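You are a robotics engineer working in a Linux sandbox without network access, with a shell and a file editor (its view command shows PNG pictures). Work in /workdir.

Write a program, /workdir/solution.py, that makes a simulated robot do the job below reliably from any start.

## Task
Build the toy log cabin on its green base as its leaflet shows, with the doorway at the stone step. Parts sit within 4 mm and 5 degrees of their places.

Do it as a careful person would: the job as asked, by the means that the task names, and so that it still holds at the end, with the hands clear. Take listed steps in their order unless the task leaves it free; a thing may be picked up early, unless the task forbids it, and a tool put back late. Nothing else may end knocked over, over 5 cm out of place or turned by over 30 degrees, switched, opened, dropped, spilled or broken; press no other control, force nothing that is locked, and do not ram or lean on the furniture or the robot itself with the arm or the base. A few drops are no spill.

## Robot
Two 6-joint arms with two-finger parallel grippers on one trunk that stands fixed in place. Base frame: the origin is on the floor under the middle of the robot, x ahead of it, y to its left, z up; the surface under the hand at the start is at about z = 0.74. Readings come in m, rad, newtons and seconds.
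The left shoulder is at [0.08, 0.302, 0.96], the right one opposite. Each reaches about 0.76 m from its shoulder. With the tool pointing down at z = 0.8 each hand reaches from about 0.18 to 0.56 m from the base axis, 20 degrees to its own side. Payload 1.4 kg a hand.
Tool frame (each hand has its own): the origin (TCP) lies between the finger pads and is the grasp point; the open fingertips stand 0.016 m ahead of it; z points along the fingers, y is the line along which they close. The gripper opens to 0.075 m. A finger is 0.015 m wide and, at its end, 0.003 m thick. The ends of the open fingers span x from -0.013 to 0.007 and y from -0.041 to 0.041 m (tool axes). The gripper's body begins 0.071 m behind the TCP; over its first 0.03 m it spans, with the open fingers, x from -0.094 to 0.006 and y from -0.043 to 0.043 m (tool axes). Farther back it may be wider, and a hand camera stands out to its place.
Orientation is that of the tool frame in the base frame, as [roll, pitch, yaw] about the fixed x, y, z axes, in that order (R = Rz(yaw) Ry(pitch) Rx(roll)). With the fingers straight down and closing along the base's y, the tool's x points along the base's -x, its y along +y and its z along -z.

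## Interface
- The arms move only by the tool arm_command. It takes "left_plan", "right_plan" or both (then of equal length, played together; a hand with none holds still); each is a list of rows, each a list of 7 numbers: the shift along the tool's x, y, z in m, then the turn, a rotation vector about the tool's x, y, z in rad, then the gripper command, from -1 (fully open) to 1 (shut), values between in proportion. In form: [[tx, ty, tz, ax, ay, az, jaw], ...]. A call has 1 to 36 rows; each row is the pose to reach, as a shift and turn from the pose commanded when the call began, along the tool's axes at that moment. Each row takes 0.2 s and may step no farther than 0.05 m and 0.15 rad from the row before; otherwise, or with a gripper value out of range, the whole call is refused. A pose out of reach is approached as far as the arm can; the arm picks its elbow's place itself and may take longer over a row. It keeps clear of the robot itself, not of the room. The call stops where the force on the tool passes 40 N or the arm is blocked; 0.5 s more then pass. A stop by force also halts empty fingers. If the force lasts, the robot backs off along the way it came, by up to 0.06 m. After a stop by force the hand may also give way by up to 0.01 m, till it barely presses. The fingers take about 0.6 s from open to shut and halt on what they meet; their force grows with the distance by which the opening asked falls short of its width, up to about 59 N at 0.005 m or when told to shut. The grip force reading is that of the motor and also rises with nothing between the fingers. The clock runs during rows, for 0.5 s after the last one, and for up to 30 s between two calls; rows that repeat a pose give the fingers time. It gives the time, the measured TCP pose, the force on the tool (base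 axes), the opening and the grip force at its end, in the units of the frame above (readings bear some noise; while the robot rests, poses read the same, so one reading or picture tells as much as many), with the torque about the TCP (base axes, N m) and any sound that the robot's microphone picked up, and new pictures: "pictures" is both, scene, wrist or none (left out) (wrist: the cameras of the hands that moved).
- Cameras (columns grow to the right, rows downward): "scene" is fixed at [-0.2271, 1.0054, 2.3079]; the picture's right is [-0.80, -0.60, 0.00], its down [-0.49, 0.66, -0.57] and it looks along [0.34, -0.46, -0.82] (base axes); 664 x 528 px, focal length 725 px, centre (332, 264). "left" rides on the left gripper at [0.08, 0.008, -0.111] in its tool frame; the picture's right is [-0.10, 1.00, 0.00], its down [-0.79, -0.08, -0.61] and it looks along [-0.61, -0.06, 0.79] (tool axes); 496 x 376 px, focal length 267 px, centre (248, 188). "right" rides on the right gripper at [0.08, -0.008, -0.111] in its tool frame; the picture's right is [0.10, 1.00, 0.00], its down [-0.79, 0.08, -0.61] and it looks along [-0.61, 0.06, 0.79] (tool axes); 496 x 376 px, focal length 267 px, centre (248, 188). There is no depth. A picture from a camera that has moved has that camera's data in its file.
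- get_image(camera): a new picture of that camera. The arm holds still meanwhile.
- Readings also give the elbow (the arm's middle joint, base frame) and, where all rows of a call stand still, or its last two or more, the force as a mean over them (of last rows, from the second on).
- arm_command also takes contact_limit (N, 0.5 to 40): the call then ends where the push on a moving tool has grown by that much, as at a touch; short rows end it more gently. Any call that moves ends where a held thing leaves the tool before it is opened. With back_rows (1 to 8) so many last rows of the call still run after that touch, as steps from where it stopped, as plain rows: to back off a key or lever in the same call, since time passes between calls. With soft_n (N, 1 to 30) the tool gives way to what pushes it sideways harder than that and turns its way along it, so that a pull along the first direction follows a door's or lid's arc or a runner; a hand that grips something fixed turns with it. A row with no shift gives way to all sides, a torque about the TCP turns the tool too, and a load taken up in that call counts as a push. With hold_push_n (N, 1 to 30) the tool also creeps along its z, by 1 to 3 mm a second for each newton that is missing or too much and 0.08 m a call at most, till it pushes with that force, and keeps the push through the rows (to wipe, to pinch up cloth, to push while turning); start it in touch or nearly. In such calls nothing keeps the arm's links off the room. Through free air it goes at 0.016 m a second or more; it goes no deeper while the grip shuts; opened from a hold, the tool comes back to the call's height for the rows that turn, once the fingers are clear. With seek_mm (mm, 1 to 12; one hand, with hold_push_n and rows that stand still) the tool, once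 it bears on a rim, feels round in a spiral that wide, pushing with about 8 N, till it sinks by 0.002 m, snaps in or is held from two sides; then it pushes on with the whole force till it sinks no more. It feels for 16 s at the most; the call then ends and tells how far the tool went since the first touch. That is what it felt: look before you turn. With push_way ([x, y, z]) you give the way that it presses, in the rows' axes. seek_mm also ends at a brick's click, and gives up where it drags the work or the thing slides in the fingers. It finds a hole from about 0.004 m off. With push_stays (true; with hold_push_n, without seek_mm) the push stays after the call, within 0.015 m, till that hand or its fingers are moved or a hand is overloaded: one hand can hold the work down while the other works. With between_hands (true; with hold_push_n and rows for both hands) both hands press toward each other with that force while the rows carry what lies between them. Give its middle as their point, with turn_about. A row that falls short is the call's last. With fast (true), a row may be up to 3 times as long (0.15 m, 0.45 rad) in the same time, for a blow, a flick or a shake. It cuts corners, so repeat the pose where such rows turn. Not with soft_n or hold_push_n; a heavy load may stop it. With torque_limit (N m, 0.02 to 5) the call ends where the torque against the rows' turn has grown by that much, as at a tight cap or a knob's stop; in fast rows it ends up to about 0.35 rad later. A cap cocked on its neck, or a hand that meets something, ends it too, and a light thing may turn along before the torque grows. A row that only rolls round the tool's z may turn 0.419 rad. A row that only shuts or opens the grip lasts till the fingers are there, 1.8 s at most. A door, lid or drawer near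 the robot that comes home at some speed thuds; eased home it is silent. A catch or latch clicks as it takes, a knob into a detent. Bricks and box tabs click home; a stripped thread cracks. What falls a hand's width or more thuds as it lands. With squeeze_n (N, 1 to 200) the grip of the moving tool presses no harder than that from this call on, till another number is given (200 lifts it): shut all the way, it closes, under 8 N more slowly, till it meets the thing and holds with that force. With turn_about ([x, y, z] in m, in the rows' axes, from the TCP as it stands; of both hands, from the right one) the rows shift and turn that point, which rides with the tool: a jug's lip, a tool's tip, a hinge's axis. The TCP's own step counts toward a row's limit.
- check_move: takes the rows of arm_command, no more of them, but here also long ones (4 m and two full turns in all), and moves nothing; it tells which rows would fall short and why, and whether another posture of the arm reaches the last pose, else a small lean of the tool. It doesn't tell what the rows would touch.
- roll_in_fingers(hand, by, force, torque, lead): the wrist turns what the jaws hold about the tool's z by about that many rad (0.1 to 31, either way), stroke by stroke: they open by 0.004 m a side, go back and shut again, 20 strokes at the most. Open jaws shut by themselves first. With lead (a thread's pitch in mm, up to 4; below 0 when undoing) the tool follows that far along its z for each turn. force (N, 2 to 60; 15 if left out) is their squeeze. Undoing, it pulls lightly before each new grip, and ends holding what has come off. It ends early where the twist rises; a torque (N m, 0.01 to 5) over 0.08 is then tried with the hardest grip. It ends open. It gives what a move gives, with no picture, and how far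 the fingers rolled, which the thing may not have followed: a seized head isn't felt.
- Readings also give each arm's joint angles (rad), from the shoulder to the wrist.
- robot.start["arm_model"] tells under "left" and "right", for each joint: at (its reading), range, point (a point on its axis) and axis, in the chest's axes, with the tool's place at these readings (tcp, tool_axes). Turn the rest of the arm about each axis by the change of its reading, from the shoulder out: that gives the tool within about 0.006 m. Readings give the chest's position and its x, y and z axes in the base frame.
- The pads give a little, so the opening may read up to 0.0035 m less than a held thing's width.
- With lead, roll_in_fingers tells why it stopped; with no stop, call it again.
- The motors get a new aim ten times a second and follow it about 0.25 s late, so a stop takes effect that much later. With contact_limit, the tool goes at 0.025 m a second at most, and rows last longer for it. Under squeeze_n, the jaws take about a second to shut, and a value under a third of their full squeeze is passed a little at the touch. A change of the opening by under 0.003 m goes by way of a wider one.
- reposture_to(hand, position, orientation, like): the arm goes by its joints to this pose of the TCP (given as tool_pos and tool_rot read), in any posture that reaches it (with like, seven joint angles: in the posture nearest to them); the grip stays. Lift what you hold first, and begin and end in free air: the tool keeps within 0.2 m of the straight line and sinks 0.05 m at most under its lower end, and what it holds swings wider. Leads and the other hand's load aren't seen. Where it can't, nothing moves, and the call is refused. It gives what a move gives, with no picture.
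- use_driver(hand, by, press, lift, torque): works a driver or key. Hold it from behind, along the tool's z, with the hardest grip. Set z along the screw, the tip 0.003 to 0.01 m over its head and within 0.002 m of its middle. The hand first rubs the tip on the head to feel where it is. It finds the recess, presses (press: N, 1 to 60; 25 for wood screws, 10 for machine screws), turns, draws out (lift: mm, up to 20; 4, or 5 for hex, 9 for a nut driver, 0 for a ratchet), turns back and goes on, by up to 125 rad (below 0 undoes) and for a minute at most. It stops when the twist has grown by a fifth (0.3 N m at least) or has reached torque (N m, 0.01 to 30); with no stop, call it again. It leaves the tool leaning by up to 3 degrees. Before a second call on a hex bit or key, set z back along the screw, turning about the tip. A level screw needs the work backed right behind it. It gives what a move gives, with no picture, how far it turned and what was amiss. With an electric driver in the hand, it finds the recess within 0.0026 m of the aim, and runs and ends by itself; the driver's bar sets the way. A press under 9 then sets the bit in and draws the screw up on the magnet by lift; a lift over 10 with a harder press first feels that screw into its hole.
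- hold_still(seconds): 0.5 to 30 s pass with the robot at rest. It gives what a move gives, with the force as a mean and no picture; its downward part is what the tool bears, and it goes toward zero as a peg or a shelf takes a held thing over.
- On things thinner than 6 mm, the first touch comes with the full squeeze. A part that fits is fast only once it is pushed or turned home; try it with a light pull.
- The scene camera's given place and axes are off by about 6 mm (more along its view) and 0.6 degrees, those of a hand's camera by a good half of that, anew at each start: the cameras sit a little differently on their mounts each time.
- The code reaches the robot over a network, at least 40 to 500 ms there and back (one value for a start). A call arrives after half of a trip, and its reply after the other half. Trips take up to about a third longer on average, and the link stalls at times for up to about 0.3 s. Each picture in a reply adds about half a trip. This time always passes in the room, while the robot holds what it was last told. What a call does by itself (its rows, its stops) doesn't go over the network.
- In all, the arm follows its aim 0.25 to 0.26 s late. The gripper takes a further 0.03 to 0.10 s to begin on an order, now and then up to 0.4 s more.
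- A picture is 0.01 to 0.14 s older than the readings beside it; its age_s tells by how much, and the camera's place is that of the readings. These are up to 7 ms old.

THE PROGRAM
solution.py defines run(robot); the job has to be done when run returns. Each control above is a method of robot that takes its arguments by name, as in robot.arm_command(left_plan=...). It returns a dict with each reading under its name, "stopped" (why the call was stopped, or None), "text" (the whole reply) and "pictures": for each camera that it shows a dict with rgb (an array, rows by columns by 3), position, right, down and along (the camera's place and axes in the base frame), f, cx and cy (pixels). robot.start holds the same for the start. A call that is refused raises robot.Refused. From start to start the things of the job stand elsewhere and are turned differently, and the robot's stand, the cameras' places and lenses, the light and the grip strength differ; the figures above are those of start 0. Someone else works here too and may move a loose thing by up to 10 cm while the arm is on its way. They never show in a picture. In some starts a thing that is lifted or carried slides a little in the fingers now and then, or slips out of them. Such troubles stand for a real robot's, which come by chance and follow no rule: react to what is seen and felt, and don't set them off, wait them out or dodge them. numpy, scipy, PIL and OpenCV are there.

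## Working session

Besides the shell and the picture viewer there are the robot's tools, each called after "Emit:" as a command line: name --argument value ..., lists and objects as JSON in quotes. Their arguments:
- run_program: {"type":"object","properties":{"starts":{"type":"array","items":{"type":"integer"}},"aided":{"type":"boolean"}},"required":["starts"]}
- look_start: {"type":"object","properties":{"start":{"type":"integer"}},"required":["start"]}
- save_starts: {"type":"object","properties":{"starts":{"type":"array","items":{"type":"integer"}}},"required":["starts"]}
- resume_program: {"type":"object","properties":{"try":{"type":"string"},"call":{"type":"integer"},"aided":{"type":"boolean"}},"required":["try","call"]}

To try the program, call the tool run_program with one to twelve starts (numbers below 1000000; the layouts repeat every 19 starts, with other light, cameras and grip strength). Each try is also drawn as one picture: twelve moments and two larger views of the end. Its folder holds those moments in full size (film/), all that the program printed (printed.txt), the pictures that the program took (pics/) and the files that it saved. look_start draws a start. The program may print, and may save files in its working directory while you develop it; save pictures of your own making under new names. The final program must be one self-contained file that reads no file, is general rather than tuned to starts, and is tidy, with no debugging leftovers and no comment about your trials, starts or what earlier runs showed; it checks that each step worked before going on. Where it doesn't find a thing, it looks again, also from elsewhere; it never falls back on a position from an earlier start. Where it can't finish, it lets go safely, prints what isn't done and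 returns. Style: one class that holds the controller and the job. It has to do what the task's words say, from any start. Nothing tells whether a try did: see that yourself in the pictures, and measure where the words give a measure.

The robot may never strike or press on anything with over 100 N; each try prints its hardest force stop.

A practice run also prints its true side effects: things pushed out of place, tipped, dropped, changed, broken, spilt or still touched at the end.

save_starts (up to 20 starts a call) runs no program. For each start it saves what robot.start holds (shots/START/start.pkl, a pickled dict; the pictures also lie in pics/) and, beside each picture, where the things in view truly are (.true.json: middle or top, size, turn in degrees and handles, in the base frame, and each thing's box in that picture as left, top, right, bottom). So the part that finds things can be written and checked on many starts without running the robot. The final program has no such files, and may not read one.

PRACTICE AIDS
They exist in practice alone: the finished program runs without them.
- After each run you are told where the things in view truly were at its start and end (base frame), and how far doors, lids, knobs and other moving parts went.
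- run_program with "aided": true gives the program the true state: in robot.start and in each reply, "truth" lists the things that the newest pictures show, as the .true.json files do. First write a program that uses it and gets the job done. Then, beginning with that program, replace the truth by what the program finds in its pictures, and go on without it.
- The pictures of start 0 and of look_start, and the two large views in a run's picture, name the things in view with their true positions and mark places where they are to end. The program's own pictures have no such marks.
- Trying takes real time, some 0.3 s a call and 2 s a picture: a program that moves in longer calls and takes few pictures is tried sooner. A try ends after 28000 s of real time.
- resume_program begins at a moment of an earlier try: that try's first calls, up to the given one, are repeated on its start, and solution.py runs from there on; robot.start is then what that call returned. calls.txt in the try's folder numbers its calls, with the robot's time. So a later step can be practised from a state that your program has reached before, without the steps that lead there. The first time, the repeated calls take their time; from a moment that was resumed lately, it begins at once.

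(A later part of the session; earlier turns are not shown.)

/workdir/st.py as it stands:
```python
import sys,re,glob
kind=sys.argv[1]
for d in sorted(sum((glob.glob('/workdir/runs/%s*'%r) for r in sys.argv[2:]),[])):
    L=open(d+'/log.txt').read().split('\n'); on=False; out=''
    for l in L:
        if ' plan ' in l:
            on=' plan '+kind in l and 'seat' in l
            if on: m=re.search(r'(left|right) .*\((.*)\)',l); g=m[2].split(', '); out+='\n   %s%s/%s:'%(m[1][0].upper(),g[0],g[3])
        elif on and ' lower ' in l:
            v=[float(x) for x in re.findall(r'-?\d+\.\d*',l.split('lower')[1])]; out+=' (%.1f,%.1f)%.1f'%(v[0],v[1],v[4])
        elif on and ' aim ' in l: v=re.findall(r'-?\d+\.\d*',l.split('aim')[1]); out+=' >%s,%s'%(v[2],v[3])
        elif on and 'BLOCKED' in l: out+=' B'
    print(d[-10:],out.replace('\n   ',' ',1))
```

View /workdir/v/a.png

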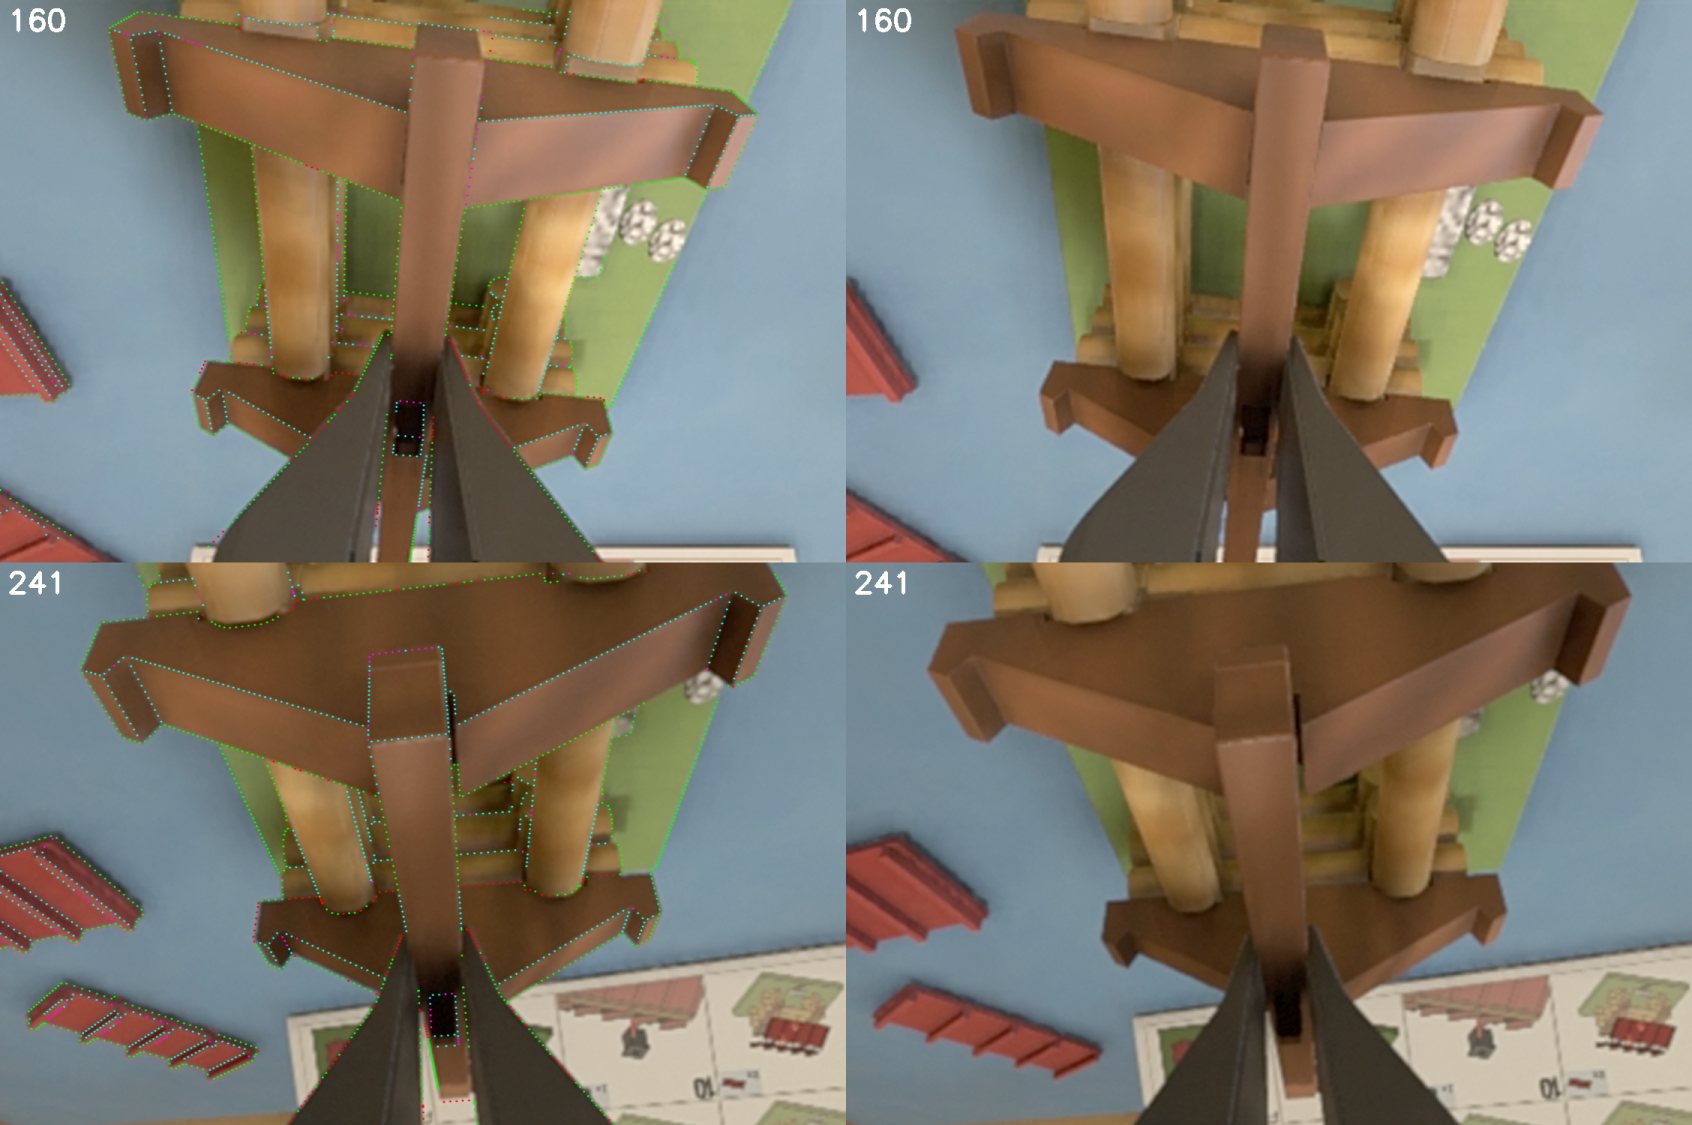

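```bash
cd /workdir && sed -i "s/out+=' (%.1f,%.1f)%.1f'%(v\[0\],v\[1\],v\[4\])/out+=' (%.1f,%.1f|%.1f,%.1f,w%.1f)%.1f'%(v[0],v[1],v[2],v[3],v[7],v[4])/" st.py; python3 st.py ridge 026 | grep ">"; python3 st.py chim 022 026 | grep ">"; echo;  python3 st.py roof 026 | grep ">"; echo; python3 st.py gable 026 022| grep ">"; for k in long medium short; do python3 st.py $k 026_start7 026_start8[013] 022| grep ">"; done
```

```text
26_start72  R-14/20: (-0.5,-0.4|-0.2,0.4,w0.1)5.1 (0.2,0.7|-0.5,0.4,w0.1)4.8 >-1.0,0.0 (-0.6,0.0|-3.3,-1.0,w0.1)14.5 >1.75,0.0 (-0.7,0.2|-1.6,0.4,w0.1)7.5 (-0.6,0.1|-0.9,-0.1,w0.1)3.3
26_start73  L-14/30: (0.7,0.6|0.4,0.6,w0.1)7.1 (0.2,-0.2|1.0,-0.5,w-0.1)5.5 >-1.25,0.0 (0.2,-0.1|0.4,0.0,w-0.1)0.9
26_start75  R-14/0: (0.3,0.1|-0.1,0.7,w-0.1)8.9 (0.5,0.9|-0.8,0.1,w-0.1)8.6 >-0.75,0.0 (-0.0,0.3|-1.3,0.8,w-0.1)8.9 (-0.2,1.0|-1.6,0.2,w-0.1)8.8 >1.0,0.0 (-0.0,0.8|-1.3,1.1,w-0.4)8.9 (-0.5,1.2|-1.9,0.2,w-0.0)8.7 >1.75,0.0 (-0.1,0.7|-1.3,0.8,w-0.2)9.0 (-0.4,0.9|-1.8,0.1,w-0.1)8.9 >-1.5,0.0 (0.1,0.2|-3.2,-1.1,w0.7)14.6 >-1.5,-0.25 (-0.3,0.3|-3.3,-0.4,w0.2)14.6 >2.25,0.0 B (3.7,-2.9|5.0,1.1,w-0.1)9.2 >-0.25,0.0 (2.9,-1.7|3.8,2.4,w-0.4)9.2
   L-14/20: (0.0,0.0|1.8,-0.8,w-0.2)15.0 >0.0,0.0 (0.1,-0.3|1.1,-1.7,w-0.9)15.4 >-0.25,0.25 (0.2,0.0|2.5,-1.6,w-0.2)15.5 >0.0,0.0 (0.3,-0.4|2.5,-1.7,w-0.0)15.5 >-0.25,0.75 (0.1,-0.1|2.5,-1.2,w-0.1)13.6 >0.0,-0.75 (-0.4,0.1|2.2,-0.9,w0.1)15.4 >-0.25,0.75 (0.4,0.7|2.4,-0.8,w0.1)6.6 (0.6,0.1|1.4,-0.4,w0.1)5.5 >-1.75,0.75 (-0.3,0.5|0.1,0.4,w-0.0)0.9
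   R-14/0: (0.7,0.4|1.8,0.6,w0.3)12.2 >0.0,-0.25 (0.1,0.2|0.5,-0.3,w0.3)5.4 (0.0,-0.6|-1.1,-0.4,w0.2)3.8 >-0.75,-0.25 (-0.1,0.1|0.3,0.4,w0.1)2.8
   R-14/0: (0.2,0.2|-0.2,-0.6,w0.1)7.0 (0.6,-0.0|-0.7,0.3,w0.1)4.3 >-0.75,0.0 (0.1,-0.4|0.4,-0.1,w-0.1)2.8
26_start77  L0/30: (-2.0,0.3|-0.7,0.7,w0.2)13.0 >0.0,-0.75 (-0.8,0.1|-2.4,1.2,w0.1)6.6 (0.1,0.2|-1.1,0.6,w0.1)0.4
26_start79  R-14/20: (0.3,-0.1|0.3,-0.7,w0.3)11.3 >0.0,0.0 (-0.4,-0.1|-0.5,0.5,w-0.1)7.7 (-0.1,-0.0|-0.8,0.4,w0.2)0.4
26_start81  L0/30: (-0.5,0.3|-2.5,-0.3,w0.1)12.7 >0.0,-0.75 (0.2,0.1|-1.0,-1.9,w0.2)11.8 >0.0,1.25 (0.2,0.1|0.1,-1.4,w0.1)9.7 >0.0,-1.5 (-0.7,0.5|-0.9,-1.6,w-0.1)12.3 >0.0,-2.0 (1.9,1.4|1.3,1.9,w0.1)6.8 (-0.4,0.6|-0.6,0.8,w0.1)3.7
26_start83  L-30/40: (-0.5,0.4|-0.8,1.5,w-0.4)10.0 >0.0,-0.25 (-0.4,-0.2|4.0,1.6,w-0.1)15.8 >0.0,0.0 (-0.5,0.0|-0.3,-0.8,w-0.0)5.9 (-0.0,0.1|0.4,0.3,w-0.1)2.9
_start1027  L0/20: (-0.5,0.2|-2.1,0.8,w2.7)11.6 >0.5,0.0 (-0.3,0.1|-1.7,0.8,w1.6)3.8 (-0.2,0.2|-3.5,0.7,w-0.0)2.9
22_start57  L0/40: (0.3,-0.2|0.2,-0.7,w-2.4)10.1 >-1.0,0.25 (-0.0,-0.0|-0.4,-1.0,w-0.5)9.8 (0.9,-0.8|1.0,-0.8,w-0.2)0.1
26_start74  L0/0: (-0.2,0.8|-0.4,0.3,w-0.3)10.5 >0.0,-0.25 (-0.3,0.2|-1.1,-0.2,w-0.4)3.0 (0.2,0.3|-0.5,0.2,w0.0)-0.3
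   L0/20: (-0.4,-0.3|-4.4,-4.1,w-0.6)18.5 >0.0,0.5 (1.1,1.1|0.6,1.1,w-0.9)5.6 (0.4,0.8|0.0,0.4,w0.4)2.2
26_start76  L0/40: (-0.0,-0.0|0.1,-1.0,w-1.5)10.4 >1.0,0.0 (0.3,0.2|-0.2,-2.5,w-0.4)5.2 (-0.0,-0.0|0.0,-0.6,w-0.2)0.1
26_start77  L0/20: (-0.2,0.1|-1.1,-0.1,w2.4)11.5 >0.75,0.0 (0.4,-0.2|-1.0,0.5,w1.7)7.0 (-0.5,0.4|-1.0,0.2,w0.3)0.9

26_start75  R0/30: (0.0,-0.7|0.7,1.7,w0.4)3.2 >0.0,0.5 (-0.5,-0.3|-0.8,3.0,w0.1)6.1 >0.5,0.75 (-0.3,-0.3|-0.1,2.5,w0.2)3.0 >0.5,1.0 (-0.1,-0.0|-0.7,1.9,w0.5)3.8 >0.5,-1.5 (-0.4,-0.7|-0.3,2.5,w0.2)3.1
26_start76  L0/20: (-0.8,-0.2|-0.5,2.7,w-0.1)2.7 >0.5,0.25 (-0.0,0.5|0.1,3.7,w0.1)2.6 >0.25,-0.75 (-0.1,0.1|-0.0,3.3,w0.0)2.5
   R0/20: (0.0,-0.4|1.3,0.9,w0.3)2.6 >0.0,0.5 (-0.2,0.4|1.0,0.6,w0.3)1.4
26_start78  R0/55: (0.3,0.2|3.2,0.1,w0.2)5.8 >-0.25,-0.5 (-0.5,-0.2|-0.7,0.8,w-0.3)1.2
26_start83  L0/45: (0.7,1.3|-0.3,1.5,w0.2)3.4 >-0.25,-0.5 (0.4,-0.4|-0.4,0.9,w0.2)5.6 >-0.5,0.25 (-0.9,-1.3|-0.0,1.9,w-0.0)3.6 >-0.25,0.75 (0.6,1.1|-1.3,-0.1,w0.1)3.6

   R-14/20: (0.4,-0.5|-0.3,-0.9,w-0.1)3.7 >-0.75,0.25 (-0.1,-0.6|-1.6,-1.6,w-0.3)5.1 >1.25,0.5 (-0.1,-0.3|-0.9,-0.9,w0.0)4.0 >-1.5,0.5 (-0.2,0.1|-2.3,-1.4,w-0.3)7.5 >1.5,0.5 (-0.5,0.4|-2.4,-0.1,w-0.2)3.7
   R15/20: (0.7,-0.8|1.2,-0.8,w0.1)3.5 >-0.5,0.25 (0.0,-0.1|-0.7,-0.3,w-0.1)0.9
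26_start73  R-14/45: (1.2,0.5|1.5,1.2,w-0.1)5.1 >-1.0,0.0 (-0.6,0.7|-0.6,1.2,w0.2)4.6 >-0.25,-0.5 (-0.2,0.6|0.8,-0.1,w0.3)1.1
   R-14/45: (-0.3,0.3|-0.4,0.7,w0.1)3.0 >1.0,0.0 (0.3,0.3|-0.4,2.4,w0.5)7.8 >-1.5,-0.25 (0.1,0.8|-0.4,2.7,w0.3)6.4 >0.25,-0.75 B (0.8,2.2|1.0,2.7,w-0.0)2.0
   L-12/10: (1.0,-0.5|1.8,-0.7,w0.2)4.4 >-0.75,0.25 (0.7,0.0|-0.7,0.7,w-0.3)1.2
   L-12/-20: (0.9,-0.1|1.3,1.3,w0.1)3.8 >-0.5,0.0 (0.5,-0.1|0.9,0.8,w0.4)0.7
26_start72  R-3/10: (0.1,2.1|-0.2,2.3,w-0.7)3.1 >0.0,-0.25 (-0.3,0.9|-0.6,1.7,w0.1)0.8
   R-18/30: (-0.8,0.4|-2.1,2.7,w0.0)8.7 >1.0,0.0 (-0.4,-0.0|-0.3,-0.2,w-0.1)1.2
26_start80  R-3/0: (1.4,0.3|1.8,0.4,w-0.1)3.9 >-0.75,0.0 (0.0,-0.1|-0.5,-0.5,w0.2)-0.2
   L-20/30: (1.0,0.9|0.7,0.8,w0.1)3.9 >-0.75,-0.25 (-0.3,0.0|-0.7,-0.1,w0.1)1.2
   L-20/30: (0.9,0.7|-1.0,-1.2,w0.2)3.2 >-0.75,-0.25 (0.6,-0.3|0.1,-0.6,w0.3)1.4
26_start75  L0/20: (-0.0,0.4|0.6,0.1,w0.8)5.0 >0.0,-1.0 (-0.2,0.5|0.4,-0.2,w0.2)5.2 >0.25,1.5 (0.6,0.1|-0.1,0.7,w-0.0)0.9
26_start77  L0/-20: (0.4,1.1|-1.3,1.5,w-0.2)3.0 >-0.25,-0.5 (-0.3,-0.7|0.7,-0.2,w-0.1)-0.0
   L20/30: (0.6,-0.1|1.6,-0.1,w0.0)3.9 >-1.0,0.0 (-1.0,-0.9|-1.4,-1.1,w0.1)4.1 >0.25,0.25 (-0.8,-0.4|-0.1,-0.1,w0.1)0.7
26_start83  L0/10: (0.5,-0.6|-0.0,-1.8,w0.0)6.1 >-0.25,0.75 (0.1,0.5|0.6,0.5,w-0.0)1.3
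```

```bash
cd /workdir; ls; wc -l src/*; du -sh runs; df -h . | tail -1
```

```text
__pycache__
build.sh
chk.py
col3.py
col4.py
ed.py
ee.py
ee2.py
hs.py
jt.py
lb.py
load.py
mock.py
mont.py
old
pics
pl.py
rl.py
runs
seg.sh
shots
sm.py
solution.py
src
src_012
src_013
src_015
src_019
src_022
src_026
st.py
start0
t.py
v
vw.py
   255 src/a_geometry.py
   297 src/b_vision.py
   141 src/c_arms.py
   200 src/d_job.py
    91 src/dev.py
   158 src/e_class.py
     0 src/extra.py
   240 src/f_look.py
   235 src/g_move.py
    77 src/h_survey.py
   143 src/i_plan.py
   214 src/j_work.py
    71 src/z_run.py
  2122 total
5.2G	runs
/dev/vda        252G  7.0G   75G   9% /
```

```bash
cd /workdir; cat src/d_job.py src/j_work.py
```

```text
# The room. The table is mapped in small square cells.

CELL = 0.005
CELL_X, CELL_Y = np.arange(TABLE_FRONT, 0.9, CELL), np.arange(-0.66, 0.66, CELL)
CELLS = np.array([(x, y, TABLE_Z) for x in CELL_X for y in CELL_Y])
IN_REACH = (np.hypot(CELLS[:, 0] - 0.06, abs(CELLS[:, 1]) - 0.28) < 0.76) & (CELLS[:, 0] > 0.17)


def level(place, height):
    """The upright pose at this height that is nearest to a given one."""
    return pose((*place[:2, 3], height), (0, 0, np.arctan2(place[1, 0], place[0, 0])))


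def levelling(place):
    """Turns a twist from the axes of a pose into those of the upright pose nearest to it."""
    return adjoint(inv(level(place, place[2, 3])) @ place)


def leaflet_place(table):
    """Finds the leaflet's front edge in a map that is above zero where the table shows."""
    table = np.sign(table).reshape(len(CELL_X), -1).astype(np.float32)
    offsets = np.stack(np.mgrid[-56:57, -56:57, :1], -1)[:, :, 0] * CELL
    guesses = []
    for yaw in range(-30, 31, 2):
        x, y, _ = np.moveaxis(offsets @ turned('z', yaw)[:3, :3], -1, 0)
        pattern = np.where((x > 0) & (abs(y) < 0.21), -1, 1) * (abs(x) < 0.03) * (abs(y) < 0.25)
        scores = cv2.filter2D(table, -1, pattern.astype(np.float32), borderType=cv2.BORDER_CONSTANT).ravel()
        scores *= (CELLS[:, 0] > 0.45) & (abs(CELLS[:, 1]) < 0.3)
        guesses.append((scores.max() / abs(pattern).sum(), pose(CELLS[scores.argmax()]) @ turned('z', yaw)))
    return max(guesses, key=lambda guess: guess[0])


# The cabin, in the steps of its leaflet. Its frame is that of the base, with the stone step at -y.

KINDS = [*LOGS, 'gable', 'ridge beam', 'roof panel', 'chimney']


def new_stage(hover, rim, depth, capture, tolerance):
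    """A stretch of a part's way down, by its heights over the seat: where it is lined up to this tolerance,
    where it passes the rims that take in offsets up to capture (in x and in y), and where it then has to get.
    """
    return Record(hover=hover * MM, rim=np.array([*rim, 0, *rim[:1] * 3]) * MM, depth=depth * MM,
                  capture=np.array(capture) * MM, tolerance=spread(*tolerance))


def new_fit(bearings, slack, margins, *stages):
    """How a part goes into its place: the points it rests on, the slack (x, y) it has there, the height
    under which it counts as down (one for each attempt it gets), and the stages of its way down.
    """
    return dict(bearings=np.array(bearings) * MM, slack=np.array([*slack, 0.3]) * MM,
                margins=np.array(margins) * MM, stages=[new_stage(*stage) for stage in stages])


def notch_fit(bearings, slack, tolerance):
    return new_fit(bearings, slack, (2.6, 3.6, 3.6, 3.6), (8.5, (3, 3), 1.2, (1.6, 1.6), tolerance))


FITS = {
    'long log': notch_fit([(x, 0, -4.75) for x in both(55)], (0.5, 0.5), (0.7, 0.7, 2, 3, 0.8, 0.45)),
    'medium log': notch_fit([(x, 0, -4.75) for x in both(40)], (0.5, 0.5), (0.7, 0.7, 2, 3, 1, 0.6)),
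    'short log': notch_fit([(0, 0, -4.75)], (0.5, 0.5), (0.8, 0.8, 2, 3, 2, 1.5)),
    'gable': notch_fit([(x, 0, 4) for x in both(40)], (1.5, 0.5), (0.7, 0.6, 2, 1.5, 1, 0.5)),
    'ridge beam': new_fit([(x, 0, 3.8) for x in both(55)], (0, 0), [2.6, 3.6, 3.6] + [4.4] * 4,
                          (17.5, (3.3, 10.3), 8.2, (3, 0.8), (0.55, 0.35, 2, 1.3, 0.8, 0.25)),
                          (6.5, (3.3, 3.3), 0, (1.2, 3), (0.45, 0.8, 3, 2.5, 0.8, 0.5))),
    'roof panel': new_fit([(x, 0, 0) for x in both(55)], (0, 0), [3.4] + [4.2] * 4,
                          (15, (7, 7), 2.2, (1.4, 2), (0.6, 0.8, 2.5, 2, 0.8, 0.5))),
    'chimney': new_fit([(0, 0, 0)], (0, 0), [2.6] + [3.6] * 4,
                       (18, (12, 12), 9, (0.9, 0.9), (0.4, 0.4, 2, 2, 2, 2)),
                       (4, (1, 1), 1.5, (0.9, 0.9), (0.7, 0.7, 2, 2, 2, 2)))}
ON_TABLE = Record(**new_fit([(0, 0, 0)], (0, 0), (4, 25), (8, (0, 0), 0.8, (4, 4), (3, 3, 4, 3, 1.5, 3))))


def new_seat(step, kind, position, yaw=0, slope=0):
    """A place in the cabin. A sloping part comes down a little steeper, which makes it narrower from above."""
    return Record(step=step, kind=kind, tilt=turned('x', slope / 12), **FITS[kind],
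                  place=pose(np.array(position) * MM) @ turned('z', yaw) @ turned('x', slope))


def cabin_seats():
    seats = []
    for step, z in ((2, 32.1), (4, 51.9)):
        seats += [new_seat(step, 'long log', (0, 40, z))]
        seats += [new_seat(step, 'short log', (x, -40, z)) for x in both(55)]
        seats += [new_seat(step + 1, 'medium log', (x, 0, z + 9.9), 90) for x in both(55)]
    seats += [new_seat(6, 'long log', (0, y, 71.7)) for y in both(40)]
    seats += [new_seat(7, 'gable', (x, 0, 72.3), 90) for x in both(55)]
    seats += [new_seat(8, 'ridge beam', (0, 0, 107.5))]
    seats += [new_seat(9, 'roof panel', (0, side * 37.1, 104.5), 0, -side * 30) for side in both(1)]
    return seats + [new_seat(10, 'chimney', (0, 0, 129.5))]


SEATS = cabin_seats()

# How far a seated part may shift when it is let go or knocked, and when a part above it is pushed.
KNOCK, JOLT = spread(1.2, 1.2, 2, 2, 1.5, 1.5), spread(0.4, 0.5, 0.05, 0.3, 0.05, 0.25)

# Grips. For each hold: its middle (x, y), the height of the fingertips, the hand's yaw in the
# part's frame, the width between the pads, and how much less good it is than the best. A fallen
# part is stood up by its first hold, as the hand leans over; a gable by fingers spread in its slot.
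# A fallen log is rolled back as the hand rolls from one side to the other.

OPEN = 0.075
SQUEEZE = 30
LEANS = (-30, -20, -10, 0, 10, 20, 30, 40, 45, 50, 55, 59)
HOLDS = {
    'long log': [(x, 0, -7.3, 0, 21, cost) for x, cost in ((-12, 0), (-30, 0.5), (15, 1.5), (-70, 4), (70, 5))],
    'medium log': [(x, 0, -7.3, 0, 21, cost) for x, cost in ((-3, 0), (-18, 0.3), (15, 1), (-57, 4), (57, 5))],
    'short log': [(0, 0, -7.3, 90, 54, 0), (-20, 0, -7.3, 0, 21, 1), (0, 0, -7.3, 0, 21, 1),
                  (20, 0, -7.3, 0, 21, 1.5)],
    'gable': [(-14, 0, 18, 0, 17.8, 0), (-32, 0, 12, 0, 17.8, 0.5), (15, 0, 18, 0, 17.8, 1.5),
              (-10, 0, 34, 0, 17.8, 2), (-65, 0, 5, 0, 17.8, 4), (60, 0, 5, 0, 17.8, 5)],
    'ridge beam': [(-14, 0, 5, 0, 12, 0), (-30, 0, 5, 0, 12, 0.5), (15, 0, 5, 0, 12, 1.5),
                   (0, 0, 22.5, 90, 6.5, 4), (-72, 0, 4, 0, 12, 4), (-74, 0, 12, 0, 12, 5)],
    'roof panel': [(0, 0, 5, 90, 5.4, 0), (0, -15, 5, 90, 5.4, 0.7), (0, -26, 5, 90, 5.4, 3),
                   *[(x, y, 5, 90, 5.4, (abs(x) - y) / 20) for x in (-76, -38, 38, 76) for y in (0, -26)],
                   (-20, 0, -3.5, 0, 66.5, 2), (-55, 0, -3.5, 0, 66.5, 3)],
    'chimney': [(0, 0, 17, 0, 26, 0), (0, 0, 21, 0, 26, 2), (-6, 0, 21, 0, 26, 8)],
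    'fallen gable': [(0, 25.3, -7, 90, 6, 0), (-2, 0, -6, 0, 49.4, 0), (2, 0, -6, 180, 49.4, 0)],
    'fallen ridge beam': [(0, 22.2, -4.5, 90, 6.5, 0), (20, 0, -4, 0, 21.7, 0), (-20, 0, -4, 180, 21.7, 0)],
    'fallen chimney': [(0, 11, -7, 90, 26, 0), (0, 0, -5, 0, 30.5, 0), (0, 0, -5, 180, 30.5, 0)],
    **{kind: [(-20, 0, -8, 0, 21, 0), (20, 0, -8, 180, 21, 0)] for kind in FALLS if kind.endswith('log')}}


def way_out(hands):
    """The steepest way up between the planes of a hand's pads."""
    across = hands[..., :3, 1]
    return unit(UP - across * across[..., 2:])


@lru_cache
def grips_for(kind):
    """All ways to hold a part, as poses of the tool in the part's frame.

    The hand may lean, or roll round a log. It may also enter askew or rolled, so that the closing
    fingers swing or tip the part into line. Such grips, those at an end and those with much lean
    leave more doubt of how the part lies over its seat.
    """
    grips, height, steepest = [], SHAPES[kind].high[2] / MM, 40 if kind == 'roof panel' else 25
    for x, y, tips, yaw, width, cost in HOLDS[kind]:
        middle, rise = np.array([x, y, 0]) * MM, height - tips
        rounded = kind.endswith('log') and yaw != 90
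        rolls = (8, 16, 24) if rounded else (16,) if abs(x) > 50 and width < 30 and yaw == 0 else ()
        slants = [(0, askew) for askew in (0, -30, -15, 15, 30)] + [(side * roll, 0) for roll in rolls for side in both(1)]
        rights = kind in FALLS and yaw == 90
        inside = rights and kind.endswith('gable')
        for lean, (roll, askew) in product(LEANS[:2], slants[:1]) if rights else product(LEANS, slants):
            tip = 0 if rounded else roll
            span = width / np.cos(askew * DEG) + (2.6 * rise + 12) * np.tan(abs(askew) * DEG) + abs(tip)
            if span > 68:
                continue
            opening = 0 if inside else min(OPEN, round((span + 16 - abs(roll) * 0.35) / 2) * 2 * MM)
            tool = hand_pose((0, 0, 0), yaw, lean, roll)
            tool[:3, 3] = middle - carry(tool, np.array([[-1, 0, 10]]) * MM)[0]
            balls = hand_balls(opening)
            lowest = carry(tool, balls[balls[:, 3] == 0, :3])[:, 2].min()
            tool[:3, 3] += way_out(tool) * ((tips - abs(roll) / 20) * MM - lowest) / way_out(tool)[2]
            entry = pose(middle) @ turned('z', askew) @ pose(-middle) @ tool
            grips.append(Record(tool=turned('x', -tip) @ tool, entry=entry, rise=rise * MM, width=width * MM,
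                                opening=opening, shut=0.012 * inside, rounded=rounded, swings=bool(askew or tip),
                                rights=rights or (kind in FALLS and roll == (16 if yaw else -16)),
                                doubt=(max(lean - steepest, 0) / 10) ** 2 + 6 * (abs(x) > 50) + 4 * bool(askew or tip),
                                label=(x, y, yaw, lean, roll, askew),  # DEV
                                cost=cost + ((lean - 5) / 28) ** 2 + (roll / 10) ** 2 + abs(askew + tip) / 5))
    return grips


def grip_values(kind, name):
    return np.array([getattr(grip, name) for grip in grips_for(kind)])


def holds(grip, width, leeway=0):
    """Whether the fingers stand as far apart as they should in a grip."""
    return max(grip.width / 2, grip.width - 0.005) - leeway < width < grip.width + 0.003 + leeway


def stood_up(kind, spots):
    """The poses from which a fallen part, when let go on these spots, tips upright."""
    solid, tipped = SHAPES[kind], turned('x', 35) if kind.endswith('log') else turned('x', -12) @ inv(FALLS[kind])
    return spots @ pose((solid.low[2] - carry(tipped, solid.corners)[:, 2].min()) * UP) @ tipped


def next_aim(misses, stages, sight):
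    """The offset from a seat that suits most of the errors of sight which the misses so far leave possible."""
    def fits(offset, capture):
        return (1 / (1 + np.exp(np.minimum(abs(offset - errors) - capture, 0.01) / (0.25 * MM)))).prod(-1)

    errors = np.stack(np.mgrid[-12:13, -12:13], -1).reshape(-1, 2) * 0.25 * MM
    capture = np.min([stage.capture for stage in stages], 0)
    doubt = np.diag(capture / 2) ** 2 + np.outer(sight, sight) * (1.2 * MM) ** 2
    odds = np.exp(-(errors @ inv(doubt) * errors).sum(1) / 2)
    for offset, stage in misses:
        odds *= 1 - 0.9 * fits(offset, stage.capture)
    return errors[(fits(errors[:, None], capture) @ odds).argmax()]


def cheapest_of(moves):
    return min((move for move in moves if np.isfinite(move.cost)), key=lambda move: move.cost, default=None)

    # Handling the parts.

    def pick(self, arm, part, grip):
        """Grips a part and lifts it. Gives up if the part is not as it was seen before."""
        def above(height):
            return lambda: pose(way_out(self.place(part) @ grip.entry) * height) @ self.place(part) @ grip.entry

        def in_place():
            return part in self.parts and part.support > 0.3 and self.has_room(arm, above(0)(), part)

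        arm.opening, part.support, part.expected = grip.opening, 0, 0.7
        if not self.travel(arm, above(grip.rise + 0.015)(), focus=part):
            return False
        rough = np.diag(1 / spread(7, 4, 7, 3, 3, 3))
        if not (in_place() and self.steer(arm, arm.hand, above(grip.rise + 0.013), rough, part) < 1.8 and in_place()):
            return False
        fine = np.diag(1 / spread(2.5, 2, 1.5, 2, 2.5, 2))
        self.settle(arm, arm.hand, above(0)(), fine, 5)
        if self.misfit(arm.hand, above(0)(), fine) > 2:
            return False
        self.hand_over(part, arm.hand)
        arm.held, part.seat, part.seated, part.grip = part, None, False, grip
        self.set_fingers(arm, grip.shut)
        self.note('gripped', round(arm.width / MM, 1), 'of', grip.width / MM)  # DEV
        if not holds(grip, arm.width):
            self.let_go(arm, None)
            self.back_off(arm, way_out(self.place(arm.hand)), grip.rise + 0.015, part)
            return False

        # The pads square the part up; along them it stays as it was seen, and there it may slide.
        across = abs(grip.tool[:2, 1]).argmax()
        part.sliding = np.array([across == 1, across == 0, True, across == 0 or grip.rounded, across == 1, False])
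        part.play = np.where(part.sliding, spread(1, 1, 0.6, 1.2, 1, 1), spread(0.4, 0.4, 0.4, 0.6, 0.6, 0.6))
        seen = twist_to(inv(grip.entry), self.local(part))
        self.reset(part, arm.hand, moved(inv(grip.tool), seen * part.sliding), part.play)
        part.expected = 0.7
        self.back_off(arm, self.place(part)[:3, 2], 0.035, part)
        return True

    def back_off(self, arm, way, distance, focus=None):
        hands = pose(np.outer((0.3, 1), way * distance)) @ self.place(arm.hand)
        self.drive(arm, self.solve(arm, hands)[0], 2 * CREEP, focus=focus)

    def let_go(self, arm, parent):
        part, arm.held = arm.held, None
        self.hand_over(part, parent)
        part.expected = 0.7
        self.set_fingers(arm, min(part.grip.opening, part.grip.width + 0.012))

    def press(self, arm, part, height):
        """Lowers a held part by the shoulder alone, a little firmer each time, till it is this low."""
        for firmness in (0.001, 0.003, 0.005):
            place = self.place(part)
            if place[2, 3] > height:
                rise = place[2, :3] @ self.joint_twists(arm, part)[:3, 1]
                turn = SHOULDER * (height - firmness - place[2, 3]) / rise
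                self.drive(arm, [self.true_angles(arm) + turn], CREEP, look=False, free=False)

    def look_after_push(self, arm):
        self.loosen(self.base, spread(0.3, 0.3, 0, 0, 0, 0.1))
        for part in self.parts:
            self.loosen(part, JOLT * (part.parent is self.base))
        self.relax(arm, focus=arm.held)

    def lower(self, arm, part, goal, stages):
        """Lines a held part up so that the shoulder's arc leads it past each rim, and lowers it.

        Gives how far beside its goal the part was headed in the last stage that it came to, and that stage;
        or nothing if it could not be lined up.
        """
        def lined_up():
            return moved(goal(), inv(upright) @ (arc * (stage.hover - stage.rim)))

        def height():
            return (self.place(part) - goal())[2, 3]

        upright = levelling(goal())
        for stage in [stage for stage in stages[:-1] if height() > stage.rim.max() - MM] + stages[-1:]:
            arc = upright @ self.joint_twists(arm, part)[:, 1]
            arc /= arc[2]
            sheared = (np.eye(6) - np.outer(arc - np.eye(6)[2], np.eye(6)[2])) @ upright
            if self.steer(arm, part, lined_up, sheared / stage.tolerance[:, None], part) > 4:
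                self.note('BLOCKED')  # DEV
                return None
            offset = (sheared @ twist_to(lined_up(), self.place(part)))[:2]
            self.press(arm, part, goal()[2, 3] + stage.depth)
            self.look_after_push(arm)
            self.note('lower', offset / MM, twist_to(goal(), self.place(part)) / UNIT, round(part.support, 2))  # DEV
            if height() > stage.depth + MM:
                break
        return offset, stage

    def centre(self, move):
        """Shifts a held part that is down, and with it the parts below, toward the middle of their slack.

        The second gable follows the first, as the ridge beam has to span both.
        """
        arm, part, seat = move.arm, move.part, move.seat
        twins = [other for other in self.parts if other.kind == part.kind == 'gable' and other.seat]
        shift = np.clip(sum((self.local(twin) - twin.due)[0, 3] for twin in twins), -MM, MM)
        due = pose((shift, 0, 0)) @ seat.place @ move.turn
        tolerance = np.maximum(seat.stages[0].tolerance * [0, 0, 0, 2, 2, 2],
                               spread(1.2, 0.55 if part.kind == 'gable' else 1.2, 1, 0, 0, 1))
        for _ in range(3):
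            place, upright = self.place(part), levelling(self.place(part))
            miss = upright @ twist_to(place, self.place(self.base) @ due) * [1, 1, 0, 0, 0, 1]
            goal, gauge = moved(place, inv(upright) @ miss), upright / tolerance[:, None]
            self.note('centre', miss / UNIT)  # DEV
            if self.misfit(part, goal, gauge) < 1 or not self.nudge(arm, part, goal, gauge, 0.25):
                break
            self.look_after_push(arm)

    def put(self, move):
        """Sets a held part into its seat, or down on a spot of the table. Lets go once it is down."""
        def goal():
            return (self.place(self.base) @ self.seat_place(seat) @ seat.tilt if seat else move.spot) @ move.turn

        arm, part, seat = move.arm, move.part, move.seat
        fit, aside, misses = seat or ON_TABLE, np.zeros(3), []
        hover = pose((fit.stages[0].hover + 0.018) * UP) @ goal()
        if not self.travel(arm, hover @ inv(self.local(part)), focus=part):
            return False
        for attempt, margin in enumerate(fit.margins):
            in_sight = not seat or (part.support > 0.15 and not self.base.lost)
            lowered = in_sight and self.lower(arm, part, lambda: goal() @ pose(aside), fit.stages)
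            if not lowered:
                break
            gaps = carry(self.place(part), fit.bearings) - carry(goal(), fit.bearings)
            if gaps[:, 2].max() < margin and (not seat or abs(gaps).max() < 0.005):
                if seat:
                    self.centre(move)
                self.release(move, goal())
                return True
            offset, stage = lowered
            held, camera = (inv(level(goal(), 0)) @ [self.place(part), self.place(arm.camera)])[:, :3, 3]
            misses.append((aside[:2] + offset, stage))
            aside[:2] = next_aim(misses, fit.stages, unit(held - camera)[:2])
            self.note('aim', fit.stages.index(stage), misses[-1][0] / MM, aside[:2] / MM)  # DEV
            stage = stage if attempt % 3 < 2 else fit.stages[0]
            self.back_off(arm, UP, max(goal()[2, 3] + stage.hover + MM - held[2], 0.003), part)
        return False

    def release(self, move, goal):
        """Opens the fingers, draws them back, and sees where the part has come to rest."""
        arm, part, seat = move.arm, move.part, move.seat
        self.let_go(arm, self.base if seat else None)
        part.moves, part.failures = part.moves + 1, defaultdict(float)
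        if seat:
            part.seat, part.due = seat, seat.place @ move.turn
            rest = self.seat_place(seat) @ move.turn
            slid = np.clip(twist_to(rest, self.local(part)), -KNOCK, KNOCK) * [1, 1, 0, 0, 0, 1]
            self.reset(part, self.base, moved(rest, slid), np.zeros(6))
            self.doubt(self.neighbours(seat))
        elif part.grip.rights:
            self.forget(part)
        else:
            self.reset(part, None, level(self.place(part), goal[2, 3]), spread(2, 2, 0.2, 1, 0.2, 2))
        self.back_off(arm, way_out(self.place(arm.hand)), part.grip.rise + 0.012, part)

    def set_aside(self, move):
        """Frees the hand of a part that would not go down where it was meant to."""
        for _ in range(3):
            picks = {move.arm: np.where(move.choice, 0, np.inf)}
            aside = cheapest_of(self.relays(move.part, move.seat or self.last_seat(move.part), picks))
            if aside and self.put(aside):
                return
        raise GiveUp(f'a {move.part.kind} could not be set down')

    # Checking the cabin.

    def ends_step(self, seat):
        return seat is [other for other in self.seats if other.step == seat.step][-1]

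    def neighbours(self, seat):
        """The parts to check once a seat is filled: its step's when that is whole, at the end the roof's too."""
        step = [other for other in self.seats if other.step == seat.step and self.ends_step(seat)]
        return [part for part in self.parts if part.seat in (self.seats[-3:] if seat is self.seats[-1] else [seat, *step])]

    def doubt(self, parts):
        for part in parts:
            self.loosen(part, KNOCK)
            part.support = 0

    def is_seated(self, part):
        """Whether a part lies in its seat. If so, the filter is told that it lies flat there."""
        seat = part.seat
        rest = self.seat_place(seat) @ inv(seat.place) @ part.due
        heights = (carry(inv(rest) @ self.local(part), seat.bearings) - seat.bearings)[:, 2]
        miss = twist_to(part.due, self.local(part))
        self.note('seated', part.kind, miss / UNIT, heights / MM, round(part.support, 2))  # DEV
        if heights.max() > 0.0027 or norm(miss[:3]) > 0.0037 or norm(miss[3:]) > 4.5 * DEG:
            return False
        self.assume(self.base, part, rest, spread(5, 5, 0.3, 0.7, 0.3 if len(heights) > 1 else 1, 5))
        return True

    def inspect(self, arm, parts, sides=1):
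        """Looks at parts till each has shown well in its seat from so many sides, or twice out of it."""
        verdicts = {part: [True] * bool(part.support > 0.5 and self.is_seated(part)) for part in parts}
        across = self.place(arm.hand)[:2, 1]
        facing = np.arctan2(-across[0], across[1]) * arm.side / DEG
        for part, yaw in product(parts, sorted((-60, 10, -110), key=lambda yaw: abs(yaw - facing) < 35)):
            unsure = [each for each in parts if sum(verdicts[each]) < sides and verdicts[each].count(False) < 2]
            if part in unsure:
                self.doubt(unsure)
                part.expected = 0.7
                self.look_at(arm, self.place(part)[:3, 3], yaw, 10, 0.2, part)
                for each in unsure:
                    if each.support > (0.4 if each is part else 0.6):
                        verdicts[each].append(self.is_seated(each))
        for part in parts:
            part.seated = verdicts[part][-1:] == [True]
            if not verdicts[part]:
                self.forget(part)
```

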